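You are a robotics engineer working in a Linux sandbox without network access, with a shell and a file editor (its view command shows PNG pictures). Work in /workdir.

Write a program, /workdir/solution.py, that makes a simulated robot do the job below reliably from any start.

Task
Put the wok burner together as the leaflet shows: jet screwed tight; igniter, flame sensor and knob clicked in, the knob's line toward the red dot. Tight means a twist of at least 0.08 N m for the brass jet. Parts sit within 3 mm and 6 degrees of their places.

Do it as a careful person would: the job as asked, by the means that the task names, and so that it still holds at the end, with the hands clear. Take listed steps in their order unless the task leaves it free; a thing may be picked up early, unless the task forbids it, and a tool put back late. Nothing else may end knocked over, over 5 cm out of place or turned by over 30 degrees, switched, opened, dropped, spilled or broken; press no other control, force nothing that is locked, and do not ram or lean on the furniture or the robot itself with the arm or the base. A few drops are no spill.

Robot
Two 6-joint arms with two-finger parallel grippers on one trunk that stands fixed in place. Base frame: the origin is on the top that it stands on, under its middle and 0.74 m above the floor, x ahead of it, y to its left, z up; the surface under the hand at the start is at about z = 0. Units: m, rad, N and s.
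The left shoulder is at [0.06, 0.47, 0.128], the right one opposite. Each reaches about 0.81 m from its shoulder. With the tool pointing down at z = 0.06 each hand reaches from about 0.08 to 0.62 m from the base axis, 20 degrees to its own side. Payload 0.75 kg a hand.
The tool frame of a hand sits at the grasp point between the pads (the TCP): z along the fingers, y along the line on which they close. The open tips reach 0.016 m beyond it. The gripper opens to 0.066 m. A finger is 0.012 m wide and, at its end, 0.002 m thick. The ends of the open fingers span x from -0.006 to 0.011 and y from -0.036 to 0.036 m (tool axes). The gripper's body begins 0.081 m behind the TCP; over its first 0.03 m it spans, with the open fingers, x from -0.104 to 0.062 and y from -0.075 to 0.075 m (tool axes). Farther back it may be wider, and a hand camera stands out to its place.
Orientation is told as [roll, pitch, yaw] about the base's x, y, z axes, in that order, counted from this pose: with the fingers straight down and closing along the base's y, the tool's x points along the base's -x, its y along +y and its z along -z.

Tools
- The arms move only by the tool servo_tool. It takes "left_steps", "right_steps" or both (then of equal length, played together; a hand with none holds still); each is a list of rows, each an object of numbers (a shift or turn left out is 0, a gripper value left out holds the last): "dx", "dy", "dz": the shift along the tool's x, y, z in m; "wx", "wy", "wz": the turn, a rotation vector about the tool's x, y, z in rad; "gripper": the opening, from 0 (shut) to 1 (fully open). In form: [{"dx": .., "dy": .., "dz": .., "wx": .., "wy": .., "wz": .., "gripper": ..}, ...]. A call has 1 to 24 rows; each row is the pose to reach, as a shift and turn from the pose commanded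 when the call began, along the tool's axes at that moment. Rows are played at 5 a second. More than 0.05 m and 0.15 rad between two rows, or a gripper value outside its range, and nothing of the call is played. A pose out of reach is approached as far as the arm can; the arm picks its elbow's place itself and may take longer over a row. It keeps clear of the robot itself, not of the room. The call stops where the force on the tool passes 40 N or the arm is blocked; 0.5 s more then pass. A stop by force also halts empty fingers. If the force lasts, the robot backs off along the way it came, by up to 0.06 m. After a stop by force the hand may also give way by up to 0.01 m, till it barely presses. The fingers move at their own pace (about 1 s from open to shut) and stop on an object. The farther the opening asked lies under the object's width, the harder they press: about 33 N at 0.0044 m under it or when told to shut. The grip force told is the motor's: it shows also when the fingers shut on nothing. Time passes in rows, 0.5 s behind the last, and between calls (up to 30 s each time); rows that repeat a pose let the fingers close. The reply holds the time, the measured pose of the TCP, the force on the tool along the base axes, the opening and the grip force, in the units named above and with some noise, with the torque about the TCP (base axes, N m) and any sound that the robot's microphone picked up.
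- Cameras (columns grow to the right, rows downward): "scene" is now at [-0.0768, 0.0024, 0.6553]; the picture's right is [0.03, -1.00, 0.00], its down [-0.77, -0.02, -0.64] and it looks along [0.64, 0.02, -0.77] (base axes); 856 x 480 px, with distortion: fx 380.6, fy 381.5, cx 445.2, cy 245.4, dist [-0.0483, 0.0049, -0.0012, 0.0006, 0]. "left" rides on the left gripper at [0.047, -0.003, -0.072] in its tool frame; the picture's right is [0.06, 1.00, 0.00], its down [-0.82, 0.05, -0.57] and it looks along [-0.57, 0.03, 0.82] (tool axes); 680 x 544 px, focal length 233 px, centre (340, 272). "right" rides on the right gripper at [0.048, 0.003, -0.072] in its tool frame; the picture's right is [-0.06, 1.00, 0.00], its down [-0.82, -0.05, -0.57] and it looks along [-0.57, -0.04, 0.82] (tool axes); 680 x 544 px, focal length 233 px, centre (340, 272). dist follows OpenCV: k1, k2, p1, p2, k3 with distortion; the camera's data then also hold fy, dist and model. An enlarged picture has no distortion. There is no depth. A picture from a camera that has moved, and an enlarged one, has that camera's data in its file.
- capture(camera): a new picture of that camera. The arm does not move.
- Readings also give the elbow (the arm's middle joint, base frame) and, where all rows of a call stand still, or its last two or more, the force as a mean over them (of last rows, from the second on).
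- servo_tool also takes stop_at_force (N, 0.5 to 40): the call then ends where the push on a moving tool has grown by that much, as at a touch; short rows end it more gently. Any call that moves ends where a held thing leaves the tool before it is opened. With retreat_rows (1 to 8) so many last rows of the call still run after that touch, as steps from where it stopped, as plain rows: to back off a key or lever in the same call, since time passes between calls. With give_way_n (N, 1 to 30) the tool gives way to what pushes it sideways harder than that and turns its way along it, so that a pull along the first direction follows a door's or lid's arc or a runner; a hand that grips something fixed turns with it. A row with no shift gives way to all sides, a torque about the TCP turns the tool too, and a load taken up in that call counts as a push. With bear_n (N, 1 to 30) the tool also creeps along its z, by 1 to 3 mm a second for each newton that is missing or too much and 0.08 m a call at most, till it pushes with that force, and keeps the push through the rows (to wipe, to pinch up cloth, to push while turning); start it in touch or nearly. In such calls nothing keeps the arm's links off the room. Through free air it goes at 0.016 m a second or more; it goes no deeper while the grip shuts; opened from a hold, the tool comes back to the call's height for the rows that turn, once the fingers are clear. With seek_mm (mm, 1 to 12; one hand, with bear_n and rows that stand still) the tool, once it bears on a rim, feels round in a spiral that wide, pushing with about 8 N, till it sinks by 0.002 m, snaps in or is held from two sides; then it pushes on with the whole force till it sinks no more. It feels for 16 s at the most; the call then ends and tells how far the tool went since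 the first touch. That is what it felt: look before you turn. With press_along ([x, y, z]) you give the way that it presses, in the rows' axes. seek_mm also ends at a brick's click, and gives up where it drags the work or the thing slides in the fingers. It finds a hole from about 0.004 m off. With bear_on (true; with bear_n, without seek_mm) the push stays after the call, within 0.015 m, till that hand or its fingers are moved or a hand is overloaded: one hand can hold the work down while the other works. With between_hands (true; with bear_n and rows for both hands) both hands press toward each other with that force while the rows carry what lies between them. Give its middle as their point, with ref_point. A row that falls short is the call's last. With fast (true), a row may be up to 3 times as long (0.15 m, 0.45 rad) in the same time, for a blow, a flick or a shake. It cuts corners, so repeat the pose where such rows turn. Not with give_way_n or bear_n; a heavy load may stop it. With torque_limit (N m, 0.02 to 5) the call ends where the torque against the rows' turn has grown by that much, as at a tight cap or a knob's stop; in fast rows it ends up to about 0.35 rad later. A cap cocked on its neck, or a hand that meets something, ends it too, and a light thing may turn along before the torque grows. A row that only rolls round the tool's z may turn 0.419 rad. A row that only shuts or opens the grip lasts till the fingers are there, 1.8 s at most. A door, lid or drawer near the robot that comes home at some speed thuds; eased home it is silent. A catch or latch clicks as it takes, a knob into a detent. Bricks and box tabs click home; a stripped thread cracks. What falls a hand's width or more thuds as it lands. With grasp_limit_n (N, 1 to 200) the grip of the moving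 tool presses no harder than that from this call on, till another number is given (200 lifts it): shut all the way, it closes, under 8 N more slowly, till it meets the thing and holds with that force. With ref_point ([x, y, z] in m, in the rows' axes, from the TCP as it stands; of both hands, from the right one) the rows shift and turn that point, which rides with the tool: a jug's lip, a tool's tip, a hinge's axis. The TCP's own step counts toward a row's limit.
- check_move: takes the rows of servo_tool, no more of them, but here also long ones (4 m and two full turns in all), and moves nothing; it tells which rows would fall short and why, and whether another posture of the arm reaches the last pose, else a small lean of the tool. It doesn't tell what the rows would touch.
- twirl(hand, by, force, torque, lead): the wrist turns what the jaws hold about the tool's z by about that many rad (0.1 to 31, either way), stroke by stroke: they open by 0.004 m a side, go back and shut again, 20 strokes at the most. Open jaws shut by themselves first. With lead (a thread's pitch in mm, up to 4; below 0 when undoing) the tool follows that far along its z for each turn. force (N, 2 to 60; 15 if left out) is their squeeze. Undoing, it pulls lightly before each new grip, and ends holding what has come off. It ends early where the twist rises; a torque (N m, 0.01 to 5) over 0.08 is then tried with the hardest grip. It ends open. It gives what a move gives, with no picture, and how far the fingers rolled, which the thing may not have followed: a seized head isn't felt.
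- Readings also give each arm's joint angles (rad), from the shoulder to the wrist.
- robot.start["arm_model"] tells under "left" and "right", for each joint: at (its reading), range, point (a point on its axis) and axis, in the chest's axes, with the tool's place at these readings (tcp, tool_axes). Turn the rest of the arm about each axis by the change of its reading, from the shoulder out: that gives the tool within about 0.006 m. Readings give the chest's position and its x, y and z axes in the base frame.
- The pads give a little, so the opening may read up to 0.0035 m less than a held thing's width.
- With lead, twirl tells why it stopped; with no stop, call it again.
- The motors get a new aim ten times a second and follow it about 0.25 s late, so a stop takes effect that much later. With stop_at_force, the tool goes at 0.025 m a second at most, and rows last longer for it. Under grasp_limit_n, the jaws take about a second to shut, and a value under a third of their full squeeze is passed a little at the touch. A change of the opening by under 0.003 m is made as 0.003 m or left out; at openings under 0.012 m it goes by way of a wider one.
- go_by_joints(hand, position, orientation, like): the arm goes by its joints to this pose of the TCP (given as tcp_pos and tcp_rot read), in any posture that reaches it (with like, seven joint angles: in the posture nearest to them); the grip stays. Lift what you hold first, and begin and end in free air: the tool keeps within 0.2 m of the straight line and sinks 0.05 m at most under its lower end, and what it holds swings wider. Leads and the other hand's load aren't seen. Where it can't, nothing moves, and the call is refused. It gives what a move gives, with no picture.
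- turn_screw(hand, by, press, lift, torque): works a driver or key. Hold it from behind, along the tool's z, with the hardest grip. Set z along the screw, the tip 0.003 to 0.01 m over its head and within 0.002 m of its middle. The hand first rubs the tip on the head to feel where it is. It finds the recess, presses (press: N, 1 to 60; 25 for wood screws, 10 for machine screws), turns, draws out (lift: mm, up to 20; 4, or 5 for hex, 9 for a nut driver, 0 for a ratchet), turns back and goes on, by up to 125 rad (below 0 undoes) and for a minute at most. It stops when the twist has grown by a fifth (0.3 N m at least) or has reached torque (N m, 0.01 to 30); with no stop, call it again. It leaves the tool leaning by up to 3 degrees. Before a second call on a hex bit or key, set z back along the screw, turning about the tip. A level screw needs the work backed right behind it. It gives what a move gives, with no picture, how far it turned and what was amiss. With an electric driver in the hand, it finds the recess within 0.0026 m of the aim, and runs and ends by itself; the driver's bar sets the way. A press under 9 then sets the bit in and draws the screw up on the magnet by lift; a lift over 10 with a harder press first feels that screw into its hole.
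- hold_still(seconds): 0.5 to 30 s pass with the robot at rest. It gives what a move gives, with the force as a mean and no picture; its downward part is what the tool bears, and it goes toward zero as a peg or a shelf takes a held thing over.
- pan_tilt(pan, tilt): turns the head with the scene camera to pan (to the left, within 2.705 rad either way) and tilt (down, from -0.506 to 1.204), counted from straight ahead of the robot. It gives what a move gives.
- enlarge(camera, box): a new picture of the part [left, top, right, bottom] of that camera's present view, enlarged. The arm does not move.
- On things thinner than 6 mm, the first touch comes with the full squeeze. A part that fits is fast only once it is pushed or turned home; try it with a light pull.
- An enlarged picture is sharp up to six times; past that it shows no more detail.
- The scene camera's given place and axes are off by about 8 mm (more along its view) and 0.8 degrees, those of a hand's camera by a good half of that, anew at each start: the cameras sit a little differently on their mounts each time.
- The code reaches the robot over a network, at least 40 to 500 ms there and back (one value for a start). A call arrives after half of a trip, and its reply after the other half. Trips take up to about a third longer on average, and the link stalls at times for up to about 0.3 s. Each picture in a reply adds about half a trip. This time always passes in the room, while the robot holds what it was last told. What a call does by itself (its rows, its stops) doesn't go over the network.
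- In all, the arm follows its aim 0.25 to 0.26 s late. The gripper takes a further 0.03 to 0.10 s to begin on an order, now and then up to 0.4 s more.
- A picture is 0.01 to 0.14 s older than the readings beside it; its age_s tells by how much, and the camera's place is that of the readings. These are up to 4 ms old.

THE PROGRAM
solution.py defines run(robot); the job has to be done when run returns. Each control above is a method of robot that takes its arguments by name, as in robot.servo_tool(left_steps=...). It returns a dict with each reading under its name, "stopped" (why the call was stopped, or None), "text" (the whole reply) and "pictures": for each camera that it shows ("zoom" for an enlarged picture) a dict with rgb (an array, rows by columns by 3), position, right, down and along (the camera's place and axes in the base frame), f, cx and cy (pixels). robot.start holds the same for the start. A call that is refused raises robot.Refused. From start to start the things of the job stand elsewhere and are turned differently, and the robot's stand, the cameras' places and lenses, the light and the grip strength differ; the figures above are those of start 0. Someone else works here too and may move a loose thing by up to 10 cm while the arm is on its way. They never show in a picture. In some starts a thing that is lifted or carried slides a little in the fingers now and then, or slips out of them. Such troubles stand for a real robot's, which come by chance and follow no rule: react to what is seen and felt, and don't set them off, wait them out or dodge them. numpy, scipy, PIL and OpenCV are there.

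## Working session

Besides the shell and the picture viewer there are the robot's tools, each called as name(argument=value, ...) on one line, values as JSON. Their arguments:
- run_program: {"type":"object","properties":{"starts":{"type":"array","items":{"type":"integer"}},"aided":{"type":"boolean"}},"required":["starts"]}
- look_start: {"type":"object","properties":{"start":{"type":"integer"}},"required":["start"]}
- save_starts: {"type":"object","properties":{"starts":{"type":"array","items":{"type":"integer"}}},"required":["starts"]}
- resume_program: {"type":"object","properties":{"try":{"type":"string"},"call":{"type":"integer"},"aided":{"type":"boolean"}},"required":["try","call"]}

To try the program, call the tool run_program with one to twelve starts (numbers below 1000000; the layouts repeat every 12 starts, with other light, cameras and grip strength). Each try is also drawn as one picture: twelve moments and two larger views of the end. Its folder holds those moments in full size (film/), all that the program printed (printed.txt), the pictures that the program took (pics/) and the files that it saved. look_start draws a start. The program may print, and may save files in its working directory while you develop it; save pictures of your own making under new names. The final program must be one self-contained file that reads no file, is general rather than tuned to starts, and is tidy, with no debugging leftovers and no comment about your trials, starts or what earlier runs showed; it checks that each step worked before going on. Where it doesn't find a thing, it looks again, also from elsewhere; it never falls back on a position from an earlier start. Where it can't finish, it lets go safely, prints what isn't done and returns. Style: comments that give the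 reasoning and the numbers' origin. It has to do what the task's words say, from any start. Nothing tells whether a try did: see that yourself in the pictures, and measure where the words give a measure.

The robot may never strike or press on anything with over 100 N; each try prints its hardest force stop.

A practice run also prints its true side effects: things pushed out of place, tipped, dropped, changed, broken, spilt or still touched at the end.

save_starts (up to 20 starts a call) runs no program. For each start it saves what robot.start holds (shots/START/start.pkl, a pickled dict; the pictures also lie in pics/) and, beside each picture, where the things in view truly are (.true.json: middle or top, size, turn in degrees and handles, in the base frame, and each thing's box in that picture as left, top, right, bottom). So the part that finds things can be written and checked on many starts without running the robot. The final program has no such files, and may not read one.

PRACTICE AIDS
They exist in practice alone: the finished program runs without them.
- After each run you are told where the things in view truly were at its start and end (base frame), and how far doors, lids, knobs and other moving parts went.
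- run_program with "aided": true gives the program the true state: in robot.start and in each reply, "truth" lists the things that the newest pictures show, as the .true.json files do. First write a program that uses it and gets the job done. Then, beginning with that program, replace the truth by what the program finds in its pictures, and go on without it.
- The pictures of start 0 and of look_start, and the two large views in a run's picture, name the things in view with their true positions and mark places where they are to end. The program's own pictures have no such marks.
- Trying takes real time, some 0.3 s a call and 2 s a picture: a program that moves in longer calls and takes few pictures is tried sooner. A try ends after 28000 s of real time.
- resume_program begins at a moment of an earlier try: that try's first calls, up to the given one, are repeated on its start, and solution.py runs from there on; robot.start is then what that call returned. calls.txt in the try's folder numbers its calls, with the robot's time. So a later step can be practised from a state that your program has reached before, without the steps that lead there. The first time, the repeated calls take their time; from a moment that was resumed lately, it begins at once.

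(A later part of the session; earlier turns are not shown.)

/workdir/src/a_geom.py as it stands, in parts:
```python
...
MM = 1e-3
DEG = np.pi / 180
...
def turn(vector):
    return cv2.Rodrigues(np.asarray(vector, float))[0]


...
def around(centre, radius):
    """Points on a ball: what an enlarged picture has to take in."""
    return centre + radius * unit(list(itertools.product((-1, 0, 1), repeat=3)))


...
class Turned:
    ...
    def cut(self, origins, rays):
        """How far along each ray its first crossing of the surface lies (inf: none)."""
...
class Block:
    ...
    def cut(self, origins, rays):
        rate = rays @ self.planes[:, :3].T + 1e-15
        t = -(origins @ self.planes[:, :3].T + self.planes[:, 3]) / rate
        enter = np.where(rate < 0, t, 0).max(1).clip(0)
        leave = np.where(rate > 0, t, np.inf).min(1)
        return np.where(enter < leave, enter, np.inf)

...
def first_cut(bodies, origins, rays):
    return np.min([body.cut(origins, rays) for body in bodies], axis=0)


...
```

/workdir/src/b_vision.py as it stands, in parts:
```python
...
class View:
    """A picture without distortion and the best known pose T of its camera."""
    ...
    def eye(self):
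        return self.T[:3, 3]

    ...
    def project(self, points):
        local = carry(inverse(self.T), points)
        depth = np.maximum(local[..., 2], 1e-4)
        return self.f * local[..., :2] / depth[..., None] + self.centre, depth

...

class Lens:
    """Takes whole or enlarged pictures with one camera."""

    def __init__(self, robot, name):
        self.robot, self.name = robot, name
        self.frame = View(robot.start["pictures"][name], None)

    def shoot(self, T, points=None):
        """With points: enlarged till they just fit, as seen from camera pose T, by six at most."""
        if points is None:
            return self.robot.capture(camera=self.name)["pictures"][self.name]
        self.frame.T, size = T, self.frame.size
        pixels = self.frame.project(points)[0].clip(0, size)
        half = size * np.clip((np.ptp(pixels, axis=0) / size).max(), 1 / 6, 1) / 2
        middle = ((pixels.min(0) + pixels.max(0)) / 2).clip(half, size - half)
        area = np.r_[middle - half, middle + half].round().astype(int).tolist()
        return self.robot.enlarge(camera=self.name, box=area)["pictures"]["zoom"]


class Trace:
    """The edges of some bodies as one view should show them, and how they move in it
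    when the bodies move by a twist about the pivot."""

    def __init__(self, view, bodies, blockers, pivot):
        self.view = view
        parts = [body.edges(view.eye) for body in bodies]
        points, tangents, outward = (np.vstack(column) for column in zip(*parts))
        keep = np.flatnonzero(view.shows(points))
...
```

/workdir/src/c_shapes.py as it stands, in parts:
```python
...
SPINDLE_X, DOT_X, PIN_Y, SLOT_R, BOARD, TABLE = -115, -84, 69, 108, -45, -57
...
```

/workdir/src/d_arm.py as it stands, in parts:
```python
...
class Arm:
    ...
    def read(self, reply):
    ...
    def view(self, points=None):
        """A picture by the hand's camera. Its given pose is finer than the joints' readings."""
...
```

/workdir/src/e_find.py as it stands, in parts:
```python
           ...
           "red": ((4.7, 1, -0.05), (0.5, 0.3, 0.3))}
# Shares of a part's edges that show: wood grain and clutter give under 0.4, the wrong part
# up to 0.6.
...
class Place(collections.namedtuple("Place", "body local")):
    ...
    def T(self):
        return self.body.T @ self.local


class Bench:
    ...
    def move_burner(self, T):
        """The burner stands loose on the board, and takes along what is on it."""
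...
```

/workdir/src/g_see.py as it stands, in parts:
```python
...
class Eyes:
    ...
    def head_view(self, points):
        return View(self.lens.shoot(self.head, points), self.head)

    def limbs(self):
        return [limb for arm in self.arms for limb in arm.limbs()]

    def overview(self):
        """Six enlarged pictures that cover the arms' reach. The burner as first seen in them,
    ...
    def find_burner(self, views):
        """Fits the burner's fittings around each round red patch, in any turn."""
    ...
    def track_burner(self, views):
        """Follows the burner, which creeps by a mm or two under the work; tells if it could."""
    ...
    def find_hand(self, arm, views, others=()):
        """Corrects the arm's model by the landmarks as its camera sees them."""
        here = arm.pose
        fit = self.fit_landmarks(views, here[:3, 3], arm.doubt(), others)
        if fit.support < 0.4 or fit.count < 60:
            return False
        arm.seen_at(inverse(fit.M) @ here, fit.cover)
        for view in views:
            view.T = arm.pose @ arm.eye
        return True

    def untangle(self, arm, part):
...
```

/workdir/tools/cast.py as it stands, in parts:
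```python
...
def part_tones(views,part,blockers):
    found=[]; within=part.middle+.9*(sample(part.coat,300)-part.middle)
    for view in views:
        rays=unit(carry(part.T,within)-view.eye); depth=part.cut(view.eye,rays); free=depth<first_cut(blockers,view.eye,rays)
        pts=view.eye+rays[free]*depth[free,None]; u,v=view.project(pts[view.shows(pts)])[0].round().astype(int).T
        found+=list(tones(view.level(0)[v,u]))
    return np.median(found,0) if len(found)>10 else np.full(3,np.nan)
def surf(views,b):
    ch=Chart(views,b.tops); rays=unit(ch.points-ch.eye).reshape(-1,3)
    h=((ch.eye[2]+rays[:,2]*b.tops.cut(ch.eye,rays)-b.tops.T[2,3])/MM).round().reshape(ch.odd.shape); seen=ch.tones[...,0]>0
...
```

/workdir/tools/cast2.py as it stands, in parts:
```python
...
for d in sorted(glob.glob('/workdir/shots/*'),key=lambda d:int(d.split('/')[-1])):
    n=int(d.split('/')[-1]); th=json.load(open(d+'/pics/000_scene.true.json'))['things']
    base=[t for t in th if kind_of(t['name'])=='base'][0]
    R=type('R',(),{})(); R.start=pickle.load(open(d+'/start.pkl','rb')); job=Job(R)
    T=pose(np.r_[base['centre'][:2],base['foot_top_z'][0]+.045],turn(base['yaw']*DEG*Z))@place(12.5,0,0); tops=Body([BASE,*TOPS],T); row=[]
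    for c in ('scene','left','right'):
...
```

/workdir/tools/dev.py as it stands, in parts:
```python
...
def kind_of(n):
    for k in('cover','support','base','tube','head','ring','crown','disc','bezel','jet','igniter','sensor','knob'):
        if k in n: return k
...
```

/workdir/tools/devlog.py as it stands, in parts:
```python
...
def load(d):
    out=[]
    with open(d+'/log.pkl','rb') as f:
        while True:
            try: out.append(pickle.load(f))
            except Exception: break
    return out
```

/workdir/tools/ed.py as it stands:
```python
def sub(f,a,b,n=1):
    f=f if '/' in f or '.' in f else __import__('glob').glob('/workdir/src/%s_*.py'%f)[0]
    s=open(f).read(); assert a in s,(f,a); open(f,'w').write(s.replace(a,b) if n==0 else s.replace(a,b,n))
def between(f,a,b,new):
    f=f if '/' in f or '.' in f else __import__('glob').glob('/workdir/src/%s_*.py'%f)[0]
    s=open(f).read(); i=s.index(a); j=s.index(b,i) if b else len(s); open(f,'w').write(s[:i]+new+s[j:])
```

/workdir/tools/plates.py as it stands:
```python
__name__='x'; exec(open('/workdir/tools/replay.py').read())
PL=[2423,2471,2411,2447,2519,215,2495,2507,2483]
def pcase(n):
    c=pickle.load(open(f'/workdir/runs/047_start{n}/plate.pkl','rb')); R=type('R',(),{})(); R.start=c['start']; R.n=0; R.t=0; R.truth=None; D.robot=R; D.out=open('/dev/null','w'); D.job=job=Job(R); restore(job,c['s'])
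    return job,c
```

```bash
cd /workdir && python - <<'EOF'
import json
for c in ('scene','left'):
  for t in json.load(open(f'shots/2447/pics/000_{c}.true.json'))['things']: print(c,t['name'],t.get('centre'),t.get('yaw'))
EOF
cat tools/bases.py
```

```text
scene grey mixing tube [0.268, 0.142, 0.016] -45.0
scene grey burner head [0.389, 0.184, 0.015] -165.0
scene large brass flame ring [0.417, 0.337, 0.01] 180.0
scene black cover ring [0.265, 0.359, 0.009] 96.0
scene small brass crown [0.326, -0.237, 0.012] -86.0
scene black centre disc [0.561, -0.435, 0.001] 59.0
scene black pan support arm [0.455, -0.218, 0.042] 4.0
scene black pan support arm [0.459, -0.278, 0.042] 4.0
scene black pan support arm [0.463, -0.338, 0.042] 4.0
scene black pan support arm [0.467, -0.398, 0.042] 4.0
scene green bezel [0.343, -0.411, 0.014] -86.0
scene brass jet [0.205, -0.309, 0.012] 73.0
scene white igniter [0.212, -0.233, 0.009] -43.0
scene copper flame sensor [0.154, -0.372, -0.003] -178.0
scene black control knob [0.232, -0.47, 0.014] -76.0
scene steel burner base [0.346, -0.035, 0.035] -86.0
left grey mixing tube [0.268, 0.142, 0.016] -45.0
left grey burner head [0.389, 0.184, 0.015] -165.0
left large brass flame ring [0.417, 0.337, 0.01] 180.0
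left black cover ring [0.265, 0.359, 0.009] 96.0
left small brass crown [0.326, -0.237, 0.012] -86.0
left black centre disc [0.561, -0.435, 0.001] 59.0
left black pan support arm [0.455, -0.218, 0.042] 4.0
left black pan support arm [0.459, -0.278, 0.042] 4.0
left black pan support arm [0.463, -0.338, 0.042] 4.0
left black pan support arm [0.467, -0.398, 0.042] 4.0
left green bezel [0.343, -0.411, 0.014] -86.0
left brass jet [0.205, -0.309, 0.012] 73.0
left white igniter [0.212, -0.233, 0.009] -43.0
left copper flame sensor [0.154, -0.372, -0.003] -178.0
left black control knob [0.232, -0.47, 0.014] -76.0
left steel burner base [0.346, -0.035, 0.035] -86.0
import json,glob,collections
B=collections.defaultdict(list)
for d in glob.glob('/workdir/shots/*'):
    s=int(d.split('/')[-1])
    for f in glob.glob(d+'/pics/*scene*.true.json'):
        j=json.load(open(f)); j=j if isinstance(j,list) else j.get('things',j)
        for t in j:
            if 'base' in t['name']: B[s%12,tuple(round(x,2) for x in t['centre'][:2])].append(s)
for k in sorted(B): print(k,sorted(B[k]))
```

```bash
cd /workdir && python - <<'EOF'
s=open('tools/cast2.py').read()
s=s.replace("th=json.load(open(d+'/pics/000_scene.true.json'))['things']","th=sum((json.load(open(f))['things'] for f in glob.glob(d+'/pics/*.true.json')),[])")
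s=s.replace("base=[t for t in th if kind_of(t['name'])=='base'][0]","base=next((t for t in th if kind_of(t['name'])=='base'),None)\n    if not base: continue")
s=s.replace("turn(base['yaw']*DEG*Z)","turn((base['yaw']+90)*DEG*Z)")
open('tools/cast2.py','w').write(s)
EOF
python tools/cast2.py
```

```text
[[   4.88    0.22    0.15  659.  ]
 [   5.13    0.01   -0.01  224.  ]
 [   4.92    0.24    0.18 1444.  ]
 [   5.37   -0.04   -0.06  990.  ]
 [   5.1     0.16    0.09 1190.  ]
 [   5.07    0.04    0.02  825.  ]]
[[  0.1    0.05   0.06 123.34]
 [  0.1    0.05   0.06  42.59]
 [  0.1    0.05   0.05 106.91]
 [  0.11   0.05   0.04 180.45]
 [  0.12   0.05   0.05  86.25]
 [  0.13   0.05   0.04 162.3 ]]
7 [ 4.96  0.24 -0.02] [ 5.03  0.05 -0.08] [4.87 0.19 0.07] [ 5.22 -0.1  -0.12] [5.11 0.2  0.03] [ 4.92  0.14 -0.01]
1209 [4.89 0.2  0.26] [5.12 0.01 0.06] [5.06 0.19 0.26] [ 5.49 -0.06 -0.04] [5.54 0.04 0.26] [5.26 0.08 0.09]
1222 [4.94 0.27 0.29] [5.14 0.06 0.11] [5.14 0.29 0.16] [ 5.52  0.   -0.07] [5.21 0.13 0.11] [ 5.31 -0.02  0.09]
1229 [4.96 0.34 0.09] [ 5.13  0.11 -0.02] [5.03 0.24 0.15] [ 5.36  0.06 -0.05] [5.15 0.21 0.09] [5.07 0.06 0.01]
1231 [4.9  0.19 0.12] [ 5.05 -0.04  0.01] [4.84 0.19 0.23] [ 5.22 -0.09 -0.01] [5.23 0.3  0.18] [4.97 0.09 0.02]
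1233 [4.83 0.24 0.2 ] [ 5.13 -0.03  0.04] [4.67 0.24 0.28] [ 5.14 -0.07 -0.01] [4.96 0.32 0.12] [5.14 0.1  0.05]
1250 [4.85 0.22 0.15] [ 4.98 -0.02  0.02] [4.93 0.32 0.17] [ 5.28 -0.02 -0.08] [5.2  0.31 0.14] [4.96 0.14 0.04]
2411 [4.78 0.16 0.19] [ 5.21 -0.03  0.04] [4.99 0.26 0.19] [ 5.61 -0.04 -0.03] [4.78 0.18 0.09] [4.86 0.05 0.  ]
2447 [4.91 0.52 0.15] [5.16 0.26 0.04] [4.86 0.26 0.18] [ 5.31 -0.03 -0.07] [5.11 0.15 0.07] [4.91 0.01 0.01]
2495 [5.27 0.18 0.15] [ 5.51 -0.04 -0.04] [5.1  0.28 0.16] [ 5.48 -0.02 -0.08] [5.14 0.15 0.08] [5.14 0.02 0.  ]
2531 [4.61 0.18 0.29] [ 4.92 -0.04  0.01] [4.73 0.32 0.23] [ 5.1   0.02 -0.1 ] [4.82 0.22 0.15] [4.77 0.11 0.07]
2603 [4.94 0.18 0.16] [ 5.17  0.02 -0.03] [4.99 0.11 0.13] [ 5.38 -0.1  -0.13] [5.06 0.19 0.11] [5.12 0.08 0.01]
```

```bash
cd /workdir && python - <<'EOF'
exec(open('tools/ed.py').read())
between('b','class Lens:','class Trace:','''class Lens:
    """Takes whole or enlarged pictures with one camera; gains take out its colour cast."""

    def __init__(self, robot, name):
        self.robot, self.name, self.gains = robot, name, np.ones(3)
        self.frame = View(robot.start["pictures"][name], None)

    def shoot(self, T, points=None):
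        """With points: enlarged till they just fit, as seen from camera pose T, by six at most."""
        if points is None:
            picture = self.robot.capture(camera=self.name)["pictures"][self.name]
        else:
            self.frame.T, size = T, self.frame.size
            pixels = self.frame.project(points)[0].clip(0, size)
            half = size * np.clip((np.ptp(pixels, axis=0) / size).max(), 1 / 6, 1) / 2
            middle = ((pixels.min(0) + pixels.max(0)) / 2).clip(half, size - half)
            area = np.r_[middle - half, middle + half].round().astype(int).tolist()
            picture = self.robot.enlarge(camera=self.name, box=area)["pictures"]["zoom"]
        return dict(picture, rgb=(picture["rgb"] * self.gains).clip(0, 255).astype(np.uint8))


''')
sub('e','''# Shares of a part's edges that show''','''# Red, green and blue of the surfaces at these heights, the steel top and the board, as the
# average camera shows them.
SURFACES = {0: (140, 138, 141), BOARD: (130, 98, 82)}
# Shares of a part's edges that show''')
sub('g','''            for view in views:
                view.T = self.head
        elif not self.track_burner(views):
            self.bench.move_burner(self.find_burner(views))
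            self.track_burner(views)
        return views
''','''            self.balance(self.lens, self.head_view(around(seen[:3, 3], 0.2)))
            return self.overview()
        if not self.track_burner(views):
            self.bench.move_burner(self.find_burner(views))
            self.track_burner(views)
        return views

    def balance(self, lens, view):
        """Finds a camera's colour cast in a view of the burner and the board."""
        u, v = np.mgrid[:view.size[0]:8, :view.size[1]:8].reshape(2, -1)
        rays, tops, gains = view.rays(np.c_[u, v]), self.bench.tops, np.ones(3)
        heights = view.eye[2] + rays[:, 2] * tops.cut(view.eye, rays) - tops.T[2, 3]
        free = np.isinf(first_cut(self.limbs(), view.eye + 35 * MM * rays, rays))
        for height, colour in SURFACES.items():
            shown = view.rgb[v, u][free & (abs(heights - height * MM) < MM)]
            if len(shown) > 50:
                gains *= np.sqrt(colour / np.median(shown, axis=0).clip(1))
        lens.gains = gains / gains.mean()
''')
EOF
sed -n '/class Lens/,/class Trace/p' src/b_vision.py | tail -8; cat tools/hooks.py | head -80; cat src/f_plan.py
```

```text
            half = size * np.clip((np.ptp(pixels, axis=0) / size).max(), 1 / 6, 1) / 2
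            middle = ((pixels.min(0) + pixels.max(0)) / 2).clip(half, size - half)
            area = np.r_[middle - half, middle + half].round().astype(int).tolist()
            picture = self.robot.enlarge(camera=self.name, box=area)["pictures"]["zoom"]
        return dict(picture, rgb=(picture["rgb"] * self.gains).clip(0, 255).astype(np.uint8))


class Trace:
# dev only: logs what the job sees and does
import time, traceback
from devlog import Logged
cv2.setNumThreads(1)
class Stop(BaseException): pass
D=type('D',(),{})(); D.out=None; D.job=None; D.rec=None; D.t0=time.time(); D.fits=[]; D.maxtrouble=99; D.troubles=0
def say(*a):
    print('%4d %5.0f'%(D.robot.n,D.robot.t),*a,file=D.out,flush=True)
def truth_of(part):
    ts=[t for t in (D.robot.truth or []) if kind_of(t['name'])==kind_of(part.name)]
    return min(ts,key=lambda t:length(t['centre']-part.centre)) if ts and part.T is not None else None
def vs_truth(part):
    t=truth_of(part)
    if not t or D.base is None: return ''
    e=(part.centre-D.job.eyes.bench.stands.T[:3,3])-(t['centre']-D.base)
    return 'ERR %s tilt %.0f/%d'%((e/MM).round(1),angle_between(part.T[:3,2],Z)/DEG,t['tilt'])
def badly(part):
    t=truth_of(part)
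    return t and D.base is not None and length((part.centre-D.job.eyes.bench.stands.T[:3,3])-(t['centre']-D.base))>7*MM or t and abs(angle_between(part.T[:3,2],Z)/DEG-t['tilt'])>12 and not part.reversible
def snapshot(job):
    b=job.eyes.bench
    return dict(burner=b.burner,board=b.stands.T,parts=[(p.T,p.seat and p.seat.local) for p in b.parts],head=job.eyes.head,base=D.base,
      arms=[dict({k:copy.deepcopy(v) for k,v in a.__dict__.items() if k in('q','gap','tips','aim','ways','mount','eye','parked')},errors=(a.errors.mean.copy(),a.errors.cover.copy()),lag=(a.lag.weights.mean.copy(),a.lag.weights.cover.copy()),part=a.part and b.parts.index(a.part),grip=a.grip and tuple(a.grip)) for a in job.arms])
def restore(job,s):
    e=job.eyes; b=job.bench=e.bench=Bench(s['board'],[a.foot for a in job.arms]); b.move_burner(s['burner']); e.head=s['head']; D.base=s['base']
    for p,(T,seat) in zip(b.parts,s['parts']): p.T,p.seat=T,None if seat is None else Place(b.fittings,seat)
    for a,d in zip(job.arms,s['arms']):
        d=copy.deepcopy(d); d.pop('command',0); a.errors.mean,a.errors.cover=d.pop('errors'); a.lag.weights.mean,a.lag.weights.cover=d.pop('lag')
        k,g=d.pop('part'),d.pop('grip'); a.part=None if k is None else b.parts[k]; a.grip=g and Grip(*g); a.__dict__.update(d)
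    job.planner=Planner(b,job.arms,e.head[:3,3])
def hook(cls,name,after,snap=False):
    f=getattr(cls,name)
    def g(self,*a,**k):
        n0=len(D.fits); t0=time.process_time(); D.n0=n=D.robot.n; before=snap and snapshot(D.job); r=None; err=''
        try: r=f(self,*a,**k); return r
        except Trouble as e: err=' !!'+str(e); raise
        finally:
            try:
                msg=after(self,r,*a)
                if msg is not None: say(name,msg,' '.join('%.2f/%d'%x for x in D.fits[n0:][-6:]),'(%.1fs)'%(time.process_time()-t0),err)
                if snap and D.rec:
                    P=D.job.bench.parts
                    pickle.dump((n,D.robot.n,name,[('arm',x.name) if isinstance(x,Arm) else ('part',P.index(x)) if isinstance(x,Part) else None if isinstance(x,(Leg,list,Place)) else x for x in a],before,snapshot(D.job)),D.rec); D.rec.flush()
            except Exception as e: say(name,'hook failed',repr(e),err)
    setattr(cls,name,g)
_fi=Fit.__init__
def _fit(self,*a,**k): _fi(self,*a,**k); D.fits.append((self.support,self.count))
Fit.__init__=_fit
def rel(T): return (carry(inverse(D.job.eyes.bench.burner),T[:3,3])/MM).round(1)
def legtext(P,leg,part,*a):
    if leg is None: return part.name
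    H=leg.goal.T@leg.grip.G; S=leg.start@leg.pinch.G
    return '%s %s lean %.0f -> %s lean %.0f room %s'%(part.name,leg.arm.name,np.arccos(np.clip(-S[2,2],-1,1))/DEG,rel(leg.goal.T).round(),np.arccos(np.clip(-H[2,2],-1,1))/DEG,((np.array(leg.grip.gaps)-leg.grip.width)/MM).round())
_sa=Arm.seen_at
def _seen(self,T,cover):
    p=self.pose; _sa(self,T,cover); say('   seen_at',self.name,tw(twist_between(p,T)).round(1),'left',tw(twist_between(self.pose,T)).round(1))
Arm.seen_at=_seen
def extra(arm):
    t=[l for l in arm.reply['text'].split('\n') if l.strip() and not l.startswith(('t:','left','right','chest','head pan','stops so far'))]
    return 'F%s gap %.1f %s'%(arm.reply[arm.name+'_ft_force'],arm.gap/MM,' '.join(t))
def parttext(e,r,arm,part,*a):
    if part.T is None: return part.name+' none'
    return '%s %s at %s tilt %.1f yaw %.1f %s'%(arm.name,part.name,rel(part.T),angle_between(part.T[:3,2],Z)/DEG,wrap(bearing(part.T[:3,0])-bearing(e.bench.burner[:3,0]))/DEG,vs_truth(part))+(' inhand %s'%tw(twist_between(inverse(D.leg.grip.G),inverse(arm.grip.G))).round(1) if arm.part and D.leg else '')
def _leg(P,leg,*a): D.leg=leg; return legtext(P,leg,*a)
D.leg=None
hook(Planner,'leg',_leg)
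hook(Eyes,'find_burner',lambda e,r,*a:str(r[:3,3]))
hook(Eyes,'find_fingers',lambda e,r,arm,*a:str(tw(twist_between(inverse(arm.tips)@arm.mount,arm.eye))))
hook(Eyes,'track_burner',lambda e,r,*a:str(tw(twist_between(e.bench.stands.T,e.bench.burner)).round(1)))
hook(Eyes,'side_views',lambda e,r,*a:str(len(r)))
def _put(*a):
    if D.robot.n>getattr(D,"limit",2500): raise Stop()
    return ''
hook(Job,'put',_put)
hook(Eyes,'find_hand',lambda e,r,*a:str(r))
hook(Eyes,'survey',lambda e,r,*a:'; '.join('%s%s %s'%(p.name,'' if p.sure else '?','NONE' if p.T is None else vs_truth(p)) for p in e.bench.parts if p.seat is None and (p.T is None or badly(p) or not p.sure)))
hook(Eyes,'inspect',parttext,True); hook(Eyes,'measure',parttext,True)
for _n in('move','feel','approach'): hook(Arm,_n,lambda a,r,T,*x:'%s miss %s %s'%(a.name,tw(twist_between(T,a.pose)).round(1),extra(a)))
hook(Arm,'jaws',lambda a,r,*x:extra(a)); hook(Arm,'push',lambda a,r,f:'%.0f %s %s'%(length(f),rel(a.pose),extra(a)) if f.any() else None)
hook(Job,'travel',lambda j,r,a,T,*x:'%s miss %s'%(a.name,tw(twist_between(T,a.pose)).round(1)))


# ----------------------------------------------------------------------------- planning

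# How much wider than a part the fingers may open, and the cost of making do with that.
ROOMS = {12 * MM: 0, 7 * MM: 0.5, 4 * MM: 1.3}
BACK = 45 * MM      # from this far back along its fingers the hand looks, comes and leaves
ABOVE = 15 * MM     # a part is lifted this far clear before it travels
HANDLING = 1.5      # what one more taking or setting down costs, against awkward postures

# G: the hand in the part's frame. gaps: the fingers' opening before and after a carry.
Grip = collections.namedtuple("Grip", "G width cost gaps", defaults=[None])
# One carry. pinch: the grip before the fingers shut.
Leg = collections.namedtuple("Leg", "arm grip pinch start goal")


@functools.lru_cache(None)
def grips(part):
    """All ways to hold a part, with the hand tipped about its closing line in steps. The shut
    hand has to fit, and the open fingers have to come in past the rest of the part."""
    found, body = [], part.at(np.eye(4))
    for rank, (middle, width, ways, bites) in enumerate(part.holds):
        ends = Body(finger_pair(FINGER_END, width + 12)).surface(3 * MM)
        shanks = np.vstack([ends - back * Z for back in np.linspace(0, BACK, 7)])
        shanks = shanks[shanks[:, 2] < -8 * MM]
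        for way, tilt, bite in itertools.product(ways, np.arange(-180, 180, 7.5), bites):
            R = tool_axes(way * DEG, tilt * DEG)
            G = pose((middle + bite * R[:, 2]) * MM, R)
            if body.distance(carry(G, hand_cloud(round(width))), MM).min() > -1.5 * MM and (
                    body.distance(carry(G, shanks), 3 * MM).min() > 2.5 * MM):
                found.append(Grip(G, width * MM, 0.5 * rank + 0.2 * (bites[0] - bite)))
    return found


def askew(grip, T, angle):
    """A grip on a part in pose T with the hand turned about the vertical. The fingers' breadth
    then adds to the width."""
    return grip._replace(G=pose(grip.G[:3, 3], turn(angle * T[2, :3]) @ grip.G[:3, :3]),
                         width=grip.width + 12 * MM * abs(angle))


def alike(part, T):
    """The poses in which the part looks the same as in T."""
    if not part.folds:
        if part.reversible and T[2, 2] < -0.5:
            T = part.about(carry(T, part.middle), T[:3, :3] @ DOWN)
        # Begin with a level closing line, which is the only good one for a lying part.
        T = T @ pose(rotation=turn(Z * bearing(T[2, :3])))
    angles = np.linspace(0, 2 * np.pi, part.folds or 24, False)
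    return np.array([T @ pose(rotation=turn(angle * Z)) for angle in angles])


class Planner:
    """Chooses hands, grips, stopovers and ways through the air."""

    def __init__(self, bench, arms, eye):
        self.bench, self.arms, self.eye = bench, arms, eye

    def awkwardness(self, arm, hands, width):
        """A quick cost of many hand poses: infinite out of reach or with a corner in a top."""
        cost = np.full(hands.shape[:-2], np.inf)
        likely = (hands[..., 2, 2] < -0.2) & (abs(hands[..., 2, 1]) < 0.6)
        H = hands[likely]
        if len(H):
            q = arm.joints_for(H)
            value = (arm.chain.discomfort(q) + np.arccos(-H[:, 2, 2].clip(-1)) ** 2
                     + np.nan_to_num(0.1 * abs(q[:, 3]) + 0.05 * abs(q[:, 5])))
            some = np.flatnonzero(np.isfinite(value))
            solids = finger_pair(FINGER_PAD, round(width / MM)) + PALM
            corners = np.vstack([solid.corners for solid in solids])
            points = corners @ H[some, :3, :3].transpose(0, 2, 1) + H[some, None, :3, 3]
            room = self.bench.tops.distance(points.reshape(-1, 3), MM)
            value[some[(room.reshape(points.shape[:2]) < -0.3 * MM).any(1)]] = np.inf
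            cost[likely] = value
        return cost

    def crowding(self, arm, part, T, grip):
        """The cost of how near the open hand comes to other things, at the part, backed off
        and lifted, and the best opening. The wish for room grows from the fingertips back,
        as the hand may be turned a few degrees from where it is thought to be."""
        H, best = T @ grip.G, (np.inf, None)
        poses = [H, H @ pose(-BACK * Z), shifted(H, (self.bench.rim(part, T) + ABOVE) * Z)]
        for room, cost in ROOMS.items():
            if cost >= best[0]:
                break
            gap = min(grip.width + room, OPEN)
            cloud, tight = hand_cloud(round(gap / MM)), []
            points = np.vstack([carry(hand, cloud) for hand in poses])
            for bodies, least in (([self.bench.tops], 1.5 * MM),
                                  (self.bench.obstacles(part), 4 * MM)):
                wish = np.tile(least + np.minimum(-0.12 * cloud[:, 2], 12 * MM), len(poses))
                tight.append(((distances(bodies, points, 18 * MM) + 0.6 * MM) / wish).min())
            if min(tight) > 0.15:
                best = min(best, (cost + 5 * ((1 - np.array(tight)).clip(0) ** 2).sum(), gap))
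        if best[1] is None or not arm.reaches(poses):
            return np.inf, None
        hidden = Body(fingers(grip.width) + PALM, H).cut(T[:3, 3], unit([self.eye - T[:3, 3]]))
        return best[0] + 0.7 * np.isfinite(hidden[0]), best[1]

    def stopovers(self, part):
        """Free places to set the part down for a new grip, each with its cost. Near the
        steel top's edge the hand can come in flat, which turning a part over needs."""
        bench = self.bench
        spots = [(x, side * y, z) for side in (1, -1) for x, y, z in (
            (-60, 25, 0), (-122, 45, 0), (-122, 98, 0), (-32, 100, 0), (32, 100, 0),
            (-110, 200, BOARD), (-20, 215, BOARD), (-245, 40, TABLE), (-245, 130, TABLE))]
        upright = [np.eye(3)] * (0 in part.rests)
        sides, found = lying(part, 31 * DEG) * (np.pi / 2 in part.rests), []
        if not (sides or part.reversible) and part.T[2, 2] < 0:
            sides = leaning(np.array([40, 55, 70]) * DEG, 31 * DEG)     # from which it tips upright
        if isinstance(part, Support):
            # It stands safely only in a slot or rack; once fallen it may be left as it fell.
            tents = [turn(way * DEG * Z) @ turn_onto(part.UPS[-1], Z) for way in range(0, 360, 30)]
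            upright = []
            sides = sides if abs(part.T[2, 1]) > 0.7 else tents * int(part.T[2, 2] < 0.9)
            found = [(place, 0.7 * (place.body is bench.stands))
                     for place in bench.free(part, SLOTS, RACKS)]
        for spot, R in itertools.product(spots, upright + sides):
            rise = -((part.skin - part.middle) @ R[2]).min()
            body = bench.stands if spot[2] else bench.fittings
            local = part.about(np.array(spot) * MM + rise * Z, R)
            T = body.T @ local
            if distances(bench.obstacles(part), carry(T, part.skin)).min() > 8 * MM and (
                    bench.relief(part, carry(T, part.middle)) < 2 * MM):
                # A part with a mark can be left in several turns; a lying one may roll.
                turns = np.linspace(0, 2 * np.pi / part.folds, 6, False) if (
                    part.folds and R[2, 2] > 0.5) else [0]
                found += [(Place(body, local @ pose(rotation=turn(a * Z))), 0.3 * (1 - R[2, 2]))
                          for a in turns]
        return found

    def leg(self, part, seat, shunned):
        """The first carry on the cheapest way to the seat. Places and grips make a graph; its
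        edges get their slow cost, the crowding, only once a cheapest way runs over them."""
        choices = grips(part)
        G, own = np.array([g.G for g in choices]), np.array([g.cost for g in choices])

        def table(placings, extra, skew=0.0):
            hands = placings[:, None] @ G
            hands[..., :3, :3] = turn(skew * Z) @ hands[..., :3, :3]
            return extra + HANDLING + np.hstack(
                [self.awkwardness(arm, hands, choices[0].width) + own / 2 for arm in self.arms])

        def grip_at(node, k, way):
            skew = 0 if node else skews[k // len(starts)]
            return askew(choices[way % len(G)], places[node][k], skew)

        def cheapest():
            best = np.inf, None
            for tried in itertools.count():
                least = np.array([t.min(0) for t in tables])
                nodes, ways = np.nonzero(np.isfinite(least))
                graph = sparse.csr_matrix((least[nodes, ways], (nodes, len(tables) + ways)),
                                          (sum(least.shape),) * 2)
                hope, onward = sparse.csgraph.dijkstra(graph, False, 1, True)
                if best[0] <= hope[0] + 0.004 * tried:     # ever less choosy as the search drags on
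                    return best
                node, steps = 0, []
                while node != 1:
                    way, after = onward[node] - len(tables), onward[onward[node]]
                    steps += [(end, tables[end][:, way].argmin(), way) for end in (node, after)]
                    node = after
                for node, k, way in set(steps) - set(gaps):
                    arm, grip = self.arms[way // len(G)], grip_at(node, k, way)
                    cost, gaps[node, k, way] = self.crowding(arm, part, places[node][k], grip)
                    tables[node][k, way] += cost
                total = sum(tables[node][k, way] for node, k, way in steps)
                if total < best[0]:
                    best = total, steps

        # Where room is short, a lying pin is taken askew and turns in the shutting fingers.
        skews = np.array([0, 20, -20] if part.is_pin and part.T[2, 2] < 0.5 else [0]) * DEG
        starts = alike(part, part.T)
        places = [np.vstack([starts] * len(skews)), alike(part, shifted(seat.T, part.fall * Z))]
        tables = [np.vstack([table(starts, 2.0 * bool(skew), skew) for skew in skews]),
                  table(places[1], 0.0)]
        bodies, gaps = [None, seat.body], {}
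        # Each grip that has failed makes its neighbours (within about 25 degrees) much dearer.
        hands = (places[0][:, None] @ G)[..., :3, :3]
        failures = sum((np.tile((hands * H[:3, :3]).sum((2, 3)) > 2.8, 2) for H in shunned), 0)
        tables[0] += 2.5 ** failures - 1
        total, steps = cheapest()
        if total > tables[0].min() + tables[1].min() + 2 * HANDLING:
            for stopover, extra in self.stopovers(part):
                places.append(alike(part, stopover.T))
                bodies.append(stopover.body)
                tables.append(table(places[-1], extra))
            total, steps = cheapest()
        if steps is None:
            raise Trouble(f"no hand can bring the {part.name} to its place")
        (_, first, way), (node, second, _) = steps[:2]
        goal = Place(bodies[node], inverse(bodies[node].T) @ places[node][second])
        grip = choices[way % len(G)]._replace(gaps=[gaps[step] for step in steps[:2]])
        return Leg(self.arms[way // len(G)], grip, grip_at(*steps[0]), places[0][first], goal)

    def lookout(self, points, part):
        """An arm and a pose of its hand from which its camera sees most of these points,
        with a wide berth to all that is known."""
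        best, middle = (np.inf, None, None), points.mean(0)
        bodies = [self.bench.tops, *self.bench.obstacles()]
        cloud = hand_cloud(round(OPEN / MM))[::3]
        for arm, yaw, lean, back in itertools.product(
                self.arms, range(-135, 180, 45), (0, 20, 40), (0.07, 0.1, 0.14)):
            H = pose(middle, tool_axes(yaw * DEG, lean * DEG)) @ pose(-back * Z)
            cost = self.awkwardness(arm, H[None], OPEN)[0] + 10 * back + length(
                middle - arm.chain.shoulder)
            if cost < best[0] and distances(bodies, carry(H, cloud)).min() > 20 * MM:
                rays = unit((H @ arm.eye)[:3, 3] - points)
                hidden = np.isfinite(first_cut(self.bench.solids(part), points + MM * Z, rays))
                cost += 8 * hidden.mean()
                best = (cost, arm, H) if cost < best[0] else best
        if best[1] is None:
            raise Trouble(f"no hand can look at {middle.round(3)}")
        return best[1:]

    def route(self, arm, T, gap, least=-0.5):
        """Joint angles on a free way to pose T, no higher than need be, in case the load
        should slip out. least: the share of the wished room that may be lacking, below zero."""
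        cloud = hand_cloud(round(gap / MM))[::2]
        if arm.part:
            cloud = np.vstack([cloud, carry(inverse(arm.grip.G), sample(arm.part.skin, 150))])
        bodies = [self.bench.tops, *self.bench.obstacles(arm.part)]
        berth = ABOVE if arm.part else 2 * ABOVE

        def ease(corners, arriving=True):
            path = [corners[0], *arm.swing(corners, 0.4)]
            points = np.vstack([carry(arm.pose_at(q), cloud) for q in path])
            room = distances(bodies, points, berth).reshape(len(path), -1).min(1)
            way = 0.05 * np.cumsum([0] + [length(b - a) for a, b in zip(path, path[1:])])
            # Near its ends the way can have no more room than they have.
            wish = np.minimum(room[0] + way, room[-1] + way[-1] - way if arriving else berth)
            wish = wish.clip(None, berth)
            return min(((room - wish + 2 * MM) / wish.clip(4 * MM)).min(), 0)

        def raised(H, aside, height):
            return arm.solve(shifted(H, aside + max(height - H[2, 3], 0) * Z), 0.7)

        def way_up(H, aside, height):
            return [raised(H, aside, H[2, 3]), raised(H, aside, height)]

        def best(options, merit):
            """The first option that lacks nothing, or else the one that lacks least."""
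            found = -np.inf, options[0]
            for option in options:
                with contextlib.suppress(Trouble):
                    found = max(found, (merit(option), option), key=lambda entry: entry[0])
                if found[0] == 0:
                    break
            return found

        def corners(rise, pull):
            out, back = (way_up(H, aside, low + rise) for (H, _), aside in zip(ends, asides))
            middle = arm.pose_at((out[1] + back[1]) / 2)
            inward = heading(bearing(arm.chain.shoulder - middle[:3, 3]))
            return [arm.q, *out, raised(middle, pull * inward, low + rise), *back[::-1], ends[1][1]]

        ends = [(arm.pose, arm.q), (T, arm.solve(T))]
        low = min(arm.pose[2, 3], T[2, 3])
        # From under something that overhangs, the hand first moves aside.
        steps = [0 * Z] + [r * MM * heading(k * 45 * DEG) for r in (20, 40, 65) for k in range(8)]
        asides = [best(steps, lambda aside: ease([q, *way_up(H, aside, H[2, 3] + 0.08)], False))[1]
                  for H, q in ends]
        shapes = sorted(itertools.product(np.arange(0, 0.2, 0.02), (0, 0.05, 0.1, 0.17)), key=sum)
        lack, shape = best(shapes, lambda shape: ease(corners(*shape)))
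        if lack < least:
            raise Trouble(f"the {arm.name} hand has no free way to {T[:3, 3].round(3)}")
        return arm.swing(corners(*shape))
```

```bash
cd /workdir && python - <<'EOF'
exec(open('tools/ed.py').read())
sub('h','''                view.T = arm.pose @ arm.eye
''','''                view.T = arm.pose @ arm.eye
                self.eyes.balance(arm.lens, view)
''')
EOF
cat src/c_shapes.py
```

```text
# ----------------------------------------------------------------------------- the kit
# Sizes in this section are in mm and were measured on the kit. The burner's frame has its
# origin on the steel top under the jet, x away from the knob and z up.

def ring(inner, outer, height, lead):
    """A ring whose bore is chamfered at both ends."""
    return Turned([(outer, 0), (outer, height), (inner + lead, height), (inner, height - lead),
                   (inner, lead), (inner + lead, 0)])


def peg(radius, low, high, at=(0, 0)):
    return Turned([(0, low), (radius, low), (radius, high), (0, high)], at)


def slot(y, zs, angle=0.0, wider=0.0):
    """The four walls that take the post of a pan support."""
    x0, x1, y0, y1 = np.add((12.4, 16.1, 5.3, 9), wider)
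    return [box(SLOT_R + side * np.array(xs), y + side * np.array(ys), zs, angle, creases=False)
            for xs, ys in (((x0, x1), (-y1, y1)), ((0.5 - x1, x1 - 0.5), (y0, y1)))
            for side in (1, -1)]


def place(x, y, z, angle=0.0):
    return pose(rotation=turn(angle * Z)) @ pose(np.array([x, y, z]) * MM)


SPINDLE_X, DOT_X, PIN_Y, SLOT_R, BOARD, TABLE = -115, -84, 69, 108, -45, -57
SLOT_ANGLES = np.array([135, 45, -45, -135]) * DEG
RACK_YS = (-190, -250, -310, -370)
SLOTS = [place(SLOT_R, 0, 0, angle) for angle in SLOT_ANGLES]
RACKS = [place(SLOT_R, y, BOARD) for y in RACK_YS]
# The red dot, the collar and stud in the middle, the spindle, two sockets and four slots.
FITTINGS = [
    peg(3.8, 0, 0.1, (DOT_X, 0)),
    Turned([(15.8, 0), (20.8, 0), (20.8, 5.1), (19.3, 6.6), (15.8, 6.6)]),
    Turned([(0, 0), (7.9, 0), (7.9, 3.7), (2.9, 3.7), (2.9, 11), (1.9, 12), (0, 12)]),
    Turned([(0, 0), (8.1, 0), (8.1, 4.2), (7, 5.2), (2.9, 5.2), (2.9, 17.6), (1.7, 18.8),
            (0, 18.8)], (SPINDLE_X, 0)),
    *(Turned([(3, 0), (8, 0), (8, 13.7), (3.9, 13.7), (3, 12.6)], (0, y)) for y in (PIN_Y, -PIN_Y)),
    *(wall for angle in SLOT_ANGLES for wall in slot(0, (0, 17.3), angle))]
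# The burner's base; the board under it and the table.
BASE = box((-150, 125), (-125, 125), (BOARD, 0))
TOPS = [Block([(x, side * y, z) for x, y in ((-183, 426), (-179, 430), (152, 430), (156, 426))
               for side in (1, -1) for z in (TABLE, BOARD)]),
        box((-600, 400), (-620, 620), (-100, TABLE))]
# On the board: the supports' racks, two holders and the bezel's rails.
STANDS = [*(wall for y in RACK_YS for wall in slot(y, (BOARD, BOARD + 13.8), wider=0.35)),
          *(peg(9, BOARD, BOARD + 14, (-132, y)) for y in (-250, -310)),
          *(box((-67, -17), (y - 3, y + 3), (BOARD, BOARD + 8)) for y in (-363, -387))]
# Out of bounds: wherever the leaflet may lean behind the base, and all beyond the table's edges.
BOUNDS = [Block([(x, y, z) for y in (-290, 290)
                 for x, z in ((172, TABLE), (400, TABLE), (400, 220), (305, 220))]),
          box((400, 500), (-660, 660), (TABLE, 270)),
          *(box((-200, 500), (side * 660, side * 760), (TABLE, 270)) for side in (1, -1))]


class Part(Body):
    """A loose part. Its frame has the origin in the middle of its foot.

    mass: in kg, from its size and metal. seats: where it belongs, in the burner's frame.
    depth: how far it is led into its seat; fall: how far it then slides on by itself.
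    holds: where fingers can take it, each (middle, width, ways, bites), with the hand's yaws
    in degrees and how far the tips may reach past that middle. marks: what shows its turn,
    which repeats folds times (0: it is round). rests: the tilts at which it lies still.
    """

    def __init__(self, name, colour, mass, solids, seats, depth, holds, marks=(), folds=0,
                 rests=(0, 180), reversible=False, fastening=None, fall=0):
        super().__init__(list(solids) + list(marks))
        self.name, self.colour, self.seats, self.holds = name, colour, seats, holds
        self.depth, self.folds, self.rests = depth * MM, folds, np.array(rests) * DEG
        self.reversible, self.fastening = reversible, fastening
        self.mass, self.fall, self.is_pin = mass, fall * MM, 0 not in rests
        # How proud it may stand till it is fastened; on its seat's rim it would be higher.
        self.slack = max(depth - 6, 5) * MM * bool(fastening)
        self.marks = Body(marks, spacing=MM) if marks else None
        self.skin = self.surface(4 * MM)
        self.coat = self.skin[np.hypot(*self.skin[:, :2].T) > 4 * MM]   # but for bare steel pins
        self.middle = (self.skin.min(0) + self.skin.max(0)) / 2
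        self.radius = np.linalg.norm(self.skin - self.middle, axis=1).max()
        self.spacing = float(np.clip(self.radius / 20, 0.8 * MM, 2 * MM))
        self.outline = Body(solids, spacing=2 * self.spacing)
        self.sure = False       # whether T was seen clearly, or is a guess
        self.seat, self.fast = None, False      # the seat that it has been seen in; fastened?

    @property
    def centre(self):
        return carry(self.T, self.middle)

    def about(self, centre, R):
        return pose(centre - R @ self.middle, R)


class Support(Part):
    """A pan support: a post and an arm, cut from 10 mm plate."""

    # x and z, counter-clockwise; the first six make the post.
    OUTLINE = [(-12, 64), (-12, 1), (-11, 0), (11, 0), (12, 1), (12, 64), (12, 75.8), (9.8, 78),
               (-60.8, 78), (-62, 76.8), (-62, 70.5), (-60.8, 69.3), (-30, 64)]
    # Which way is up for it at rest: on a face, its foot, its top, its back, or on foot and tip.
    UPS = np.array([Y, -Y, Z, -Z, -X, unit((70, 0, 50))])

    def __init__(self):
        solids = [Block([(x, y, z) for y in (-5, 5) for x, z in outline], False)
                  for outline in (self.OUTLINE[:6], self.OUTLINE[5:])]
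        holds = [((-6, 0, 68), 10, (0, 180), [8]),
                 *(((0, 0, z), 24, (90, -90), (5, 1, -1)) for z in (47, 36))]
        super().__init__("pan support", "black", 0.17, solids, SLOTS, 17.5, holds, folds=1,
                         rests=(0, 90))

    def edges(self, eye):
        """The joint between post and arm does not show."""
        found = super().edges(eye)
        x, _, z = carry(inverse(self.T), found[0]).T / MM
        return [column[(abs(z - 64) > 0.1) | (x < -11.9)] for column in found]


def kit():
    """The parts in the leaflet's order."""
    pin = [Turned([(0, 0), (2, 0), (3, 1), (3, 12.1), (6, 12.1), (6, 31), (5, 32), (1.9, 32),
                   (1.9, 41), (1, 41.8), (0, 41.8)])]
    pin_holds = [((0, 0, 22), 12, [0], (3.5, 2, 0.6)),
                 *(((0, 0, z), 12, [0], [2]) for z in (15, 29))]
    return [
        Part("jet", "brass", 0.03,
             [Turned([(3.6, 0), (8.9, 0), (8.9, 13), (8, 13), (4, 17), (0, 17), (0, 10), (3, 10),
                      (3, 0.6)])],
             [place(0, 0, 3.6)], 8.4, [((0, 0, 7.5), 17.6, [0], (3.5, 1.5))], rests=(0, 90, 180),
             fastening="thread"),
        Part("igniter", "white", 0.01, pin, [place(0, PIN_Y, 1.1)], 12.7, pin_holds,
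             rests=[90], fastening="click"),
        Part("flame sensor", "copper", 0.02, pin, [place(0, -PIN_Y, 1.1)], 12.7, pin_holds,
             rests=[90], fastening="click"),
        Part("mixing tube", "grey", 0.1, [ring(21.1, 26, 26, 1)], [place(0, 0, 0)], 7,
             [((0, 0, 16), 52, [0], [6])], rests=(0, 90), reversible=True),
        Part("burner head", "grey", 0.25,
             [Turned([(10.8, 0), (19.5, 0), (20.5, 1), (20.5, 7), (26.1, 7), (26.1, 13),
                      (15.1, 13), (15.1, 22.2), (14, 23.4), (10.8, 23.4)]),
              Turned([(37.8, 7), (56, 7), (56, 13), (42.4, 13), (42.4, 17.6),
                      (41.2, 18.8), (37.8, 18.8)])],
             [place(0, 0, 19)], 7, [((0, 0, 19), 30.2, range(0, 120, 15), (4, 2.5))], folds=3,
             marks=[box((-37.7, -25.8), (-4.9, 4.9), (7.5, 12.2), k * 120 * DEG)
                    for k in range(3)]),
        # Its weight levers this ring out of a shallow grip, and in a deep one the inner
        # finger meets the head's collar before the ring is down.
        Part("flame ring", "brass", 0.45, [ring(43, 56, 13, 1)], [place(0, 0, 32)], 0.5,
             [((0, 49.5, 10), 13, (0, 180), [6.5])], rests=[0], reversible=True, fall=5.5),
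        Part("cover ring", "black", 0.3,
             [Turned([(38, 0), (41, 0), (42.3, 1), (42.3, 5.8), (58, 5.8), (58, 9.9), (56, 11.9),
                      (40, 11.9), (38, 9.9)])],
             [place(0, 0, 39.2)], 6, [((0, 48, 8), 20, (0, 180), [5])]),
        Part("crown", "brass", 0.1, [ring(15.3, 21, 18, 1)], [place(0, 0, 32)], 10.5,
             [((0, 0, 12), 42, [0], (5, 3))], rests=(0, 90),
             reversible=True),
        Part("centre disc", "black", 0.1,
             [Turned([(0, 0), (13.8, 0), (14.8, 1), (14.8, 5), (23, 5), (23, 10.2), (20.8, 12.4),
                      (0, 13.7)])],
             [place(0, 0, 45)], 5, [((0, 0, 7.5), 46, [0], (4.5, 3))]),
        *(Support() for _ in SLOTS),
        Part("bezel", "green", 0.01, [ring(8.4, 23, 5, 0.7)], [place(SPINDLE_X, 0, 0)], 19,
             [((0, 0, 3), 46, [0], (1.8, 0.8, -0.3))], rests=[0], reversible=True),
        Part("knob", "black", 0.02,
             [Turned([(3, 0), (17, 0), (17, 20), (15, 22), (0, 22), (0, 15), (3, 15)])],
             [place(SPINDLE_X, 0, 5.2)], 14, [((0, 0, 12), 34, range(0, 360, 15), [6])], folds=1,
             marks=[box((1.5, 15), (-1.5, 1.5), (22, 22.2))],
             rests=(0, 90, 180), fastening="click")]


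# The hand's frame has its origin midway between the fingertips and the axes of the tool.
OPEN = 0.066
# Sections of a finger: z, x from and to, y from and to (counted from the tip's inner face).
FINGER_END = (0, -4.9, 4.9, -0.2, 1.4), (-45, -23.5, 15.5, 5.1, 16.8)
FINGER_PAD = (1, -6, 6, 0, 1.6), (-12, -9.9, 7.7, 1.2, 5.5)     # as felt: 1 mm more than is seen
FINGER_ROOT = ((-42, -23.5, 16, 4, 18), (-62, -32, 29, 4, 28), (-75, -32, 29, 5, 29),
               (-97, -23, 21, 5, 29))
# The fingers' rail, the two cameras and the wrist, with a little to spare.
PALM = [box((-34, 26), (-76, 76), (-124, -94)), box((20, 62), (-13, 13), (-101, -76)),
        box((-108, -52), (-23, 23), (-158, -106)), box((-54, 22), (-24, 24), (-245, -120))]
# The least room that the robot keeps around an arm's foot, from the shoulder.
FOOT = Turned([(0, -128), (92, -128), (92, -28), (70, 40), (0, 40)])
MAST = peg(90, 0, 600, (-110, 0))       # and that around the head's mast, in the base frame


@functools.lru_cache(None)
def finger_pair(sections, gap_mm):
    return [Block([(x, side * (gap_mm / 2 + y), z) for z, x0, x1, y0, y1 in sections
                   for x in (x0, x1) for y in (y0, y1)], False) for side in (1, -1)]


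def fingers(gap):
    return [piece for sections in (FINGER_END, FINGER_ROOT)
            for piece in finger_pair(sections, round(gap / MM))]


@functools.lru_cache(None)
def hand_cloud(gap_mm):
    """Points all over the hand, closest together at the fingers' ends."""
    return np.vstack([Body(finger_pair(FINGER_END, gap_mm)).surface(5 * MM),
                      Body(finger_pair(FINGER_PAD, gap_mm)).surface(3 * MM),
                      Body(finger_pair(FINGER_ROOT, gap_mm) + PALM).surface(16 * MM)])
```

```bash
cd /workdir && time python tools/t_plate.py
```

```text
2423 ('spot', [(0, 0.21)], 0.21) head [-1.   0.4 -0.2] ax 0 sup 0.58 merit 0.55 paint 0.25 1.4s 
    [-1.4  1.3  0.7] ax 7 [0.54, 0.52, 0.62] 0.6s 
    [-1.9  0.5  1.3] ax 7 [0.68, 0.63, 0.56] 0.6s 
    [-1.8  0.5  1.3] ax 7 [0.67, 0.67, 0.52] 0.6s
2471 ('spot', [(1, 0.2)], 0.2) head [ 0.9 -0.5 -0.3] ax 2 sup 0.60 merit 0.58 paint 0.29 1.4s 
    [0.5 0.5 1.1] ax 7 [0.5, 0.54, 0.66] 0.6s 
    [ 1.5 -0.8 -0.4] ax 0 [0.68, 0.68, 0.64] 0.6s 
    [ 1.2 -1.   0.3] ax 0 [0.7, 0.7, 0.58] 0.6s
2411 ('spot', [(0, 0.29)], 0.29) head [-4.2  2.2 -0.3] ax 1 sup 0.61 merit 0.59 paint 0.34 1.4s 
    [-4.1 -2.8 -5.2] ax 173 [0.64, 0.56, 0.67] 0.6s 
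    [-4.7  2.1 -0.4] ax 1 [0.66, 0.73, 0.59] 0.6s 
    [-4.8  2.5 -0.4] ax 1 [0.74, 0.74, 0.6] 0.6s
2447 ('spot', [(3, 0.16)], 0.21) head [-7.8 10.9  0.1] ax 170 sup 0.41 merit 0.40 paint 0.28 1.4s 
    [-1.7  3.3  1.6] ax 10 [0.63, 0.62, 0.68] 0.6s 
    [-0.2  1.1  0.3] ax 1 [0.64, 0.68, 0.58] 0.6s 
    [-0.4  1.3  0.1] ax 0 [0.69, 0.7, 0.59] 0.6s
2519 ('spot', [(0, 0.25)], 0.25) head [-0.2 -0.  -0.4] ax 1 sup 0.67 merit 0.65 paint 0.26 1.5s 
    [-0.4  0.7  1. ] ax 6 [0.56, 0.6, 0.71] 0.6s 
    [-0.5 -0.2 -0.2] ax 0 [0.72, 0.73, 0.62] 0.6s 
    [-0.7 -0.2 -0.5] ax 0 [0.75, 0.75, 0.59] 0.6s
215 ('spot', [(0, 0.27)], 0.27) head [-2.8  4.3 -0.2] ax 7 sup 0.37 merit 0.35 paint 0.25 1.5s 
    [-3.6  1.9  1.2] ax 8 [0.6, 0.61, 0.66] 0.6s 
    [-3.5  0.7 -0.3] ax 0 [0.61, 0.63, 0.57] 0.6s 
    [-3.8  0.9  0. ] ax 1 [0.7, 0.71, 0.55] 0.7s
2495 ('spot', [(0, 0.27)], 0.27) head [ 2.3 -1.3 -0.2] ax 3 sup 0.59 merit 0.58 paint 0.30 1.5s 
    [ 0.8 -1.5  0.8] ax 4 [0.52, 0.59, 0.54] 0.6s 
    [ 0.6 -2.   0.1] ax 0 [0.66, 0.66, 0.5] 0.7s 
    [ 0.4 -2.1 -0.5] ax 0 [0.7, 0.7, 0.5] 0.6s
2507 ('spot', [(0, 0.34)], 0.34) head [-1.6  0.7 -0.4] ax 0 sup 0.52 merit 0.50 paint 0.40 1.6s 
    [-1.5  4.1  0.4] ax 2 [0.47, 0.56, 0.61] 0.6s 
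    [-1.5  1.2  0.2] ax 0 [0.73, 0.61, 0.53] 0.6s 
    [-1.5  0.8 -0.2] ax 0 [0.78, 0.65, 0.54] 0.6s
2483 ('spot', [(0, 0.37)], 0.37) head [-1.1  0.5  0.1] ax 0 sup 0.61 merit 0.59 paint 0.43 1.4s 
    [-2.2  0.5  0.1] ax 2 [0.47, 0.62, 0.54] 0.7s 
    [-2.5  0.5  0.1] ax 0 [0.71, 0.53, 0.53] 0.7s 
    [-2.4  0.5  0. ] ax 0 [0.75, 0.6, 0.52] 0.6s
real	0m36.710s
user	0m36.104s
sys	0m0.592s
```

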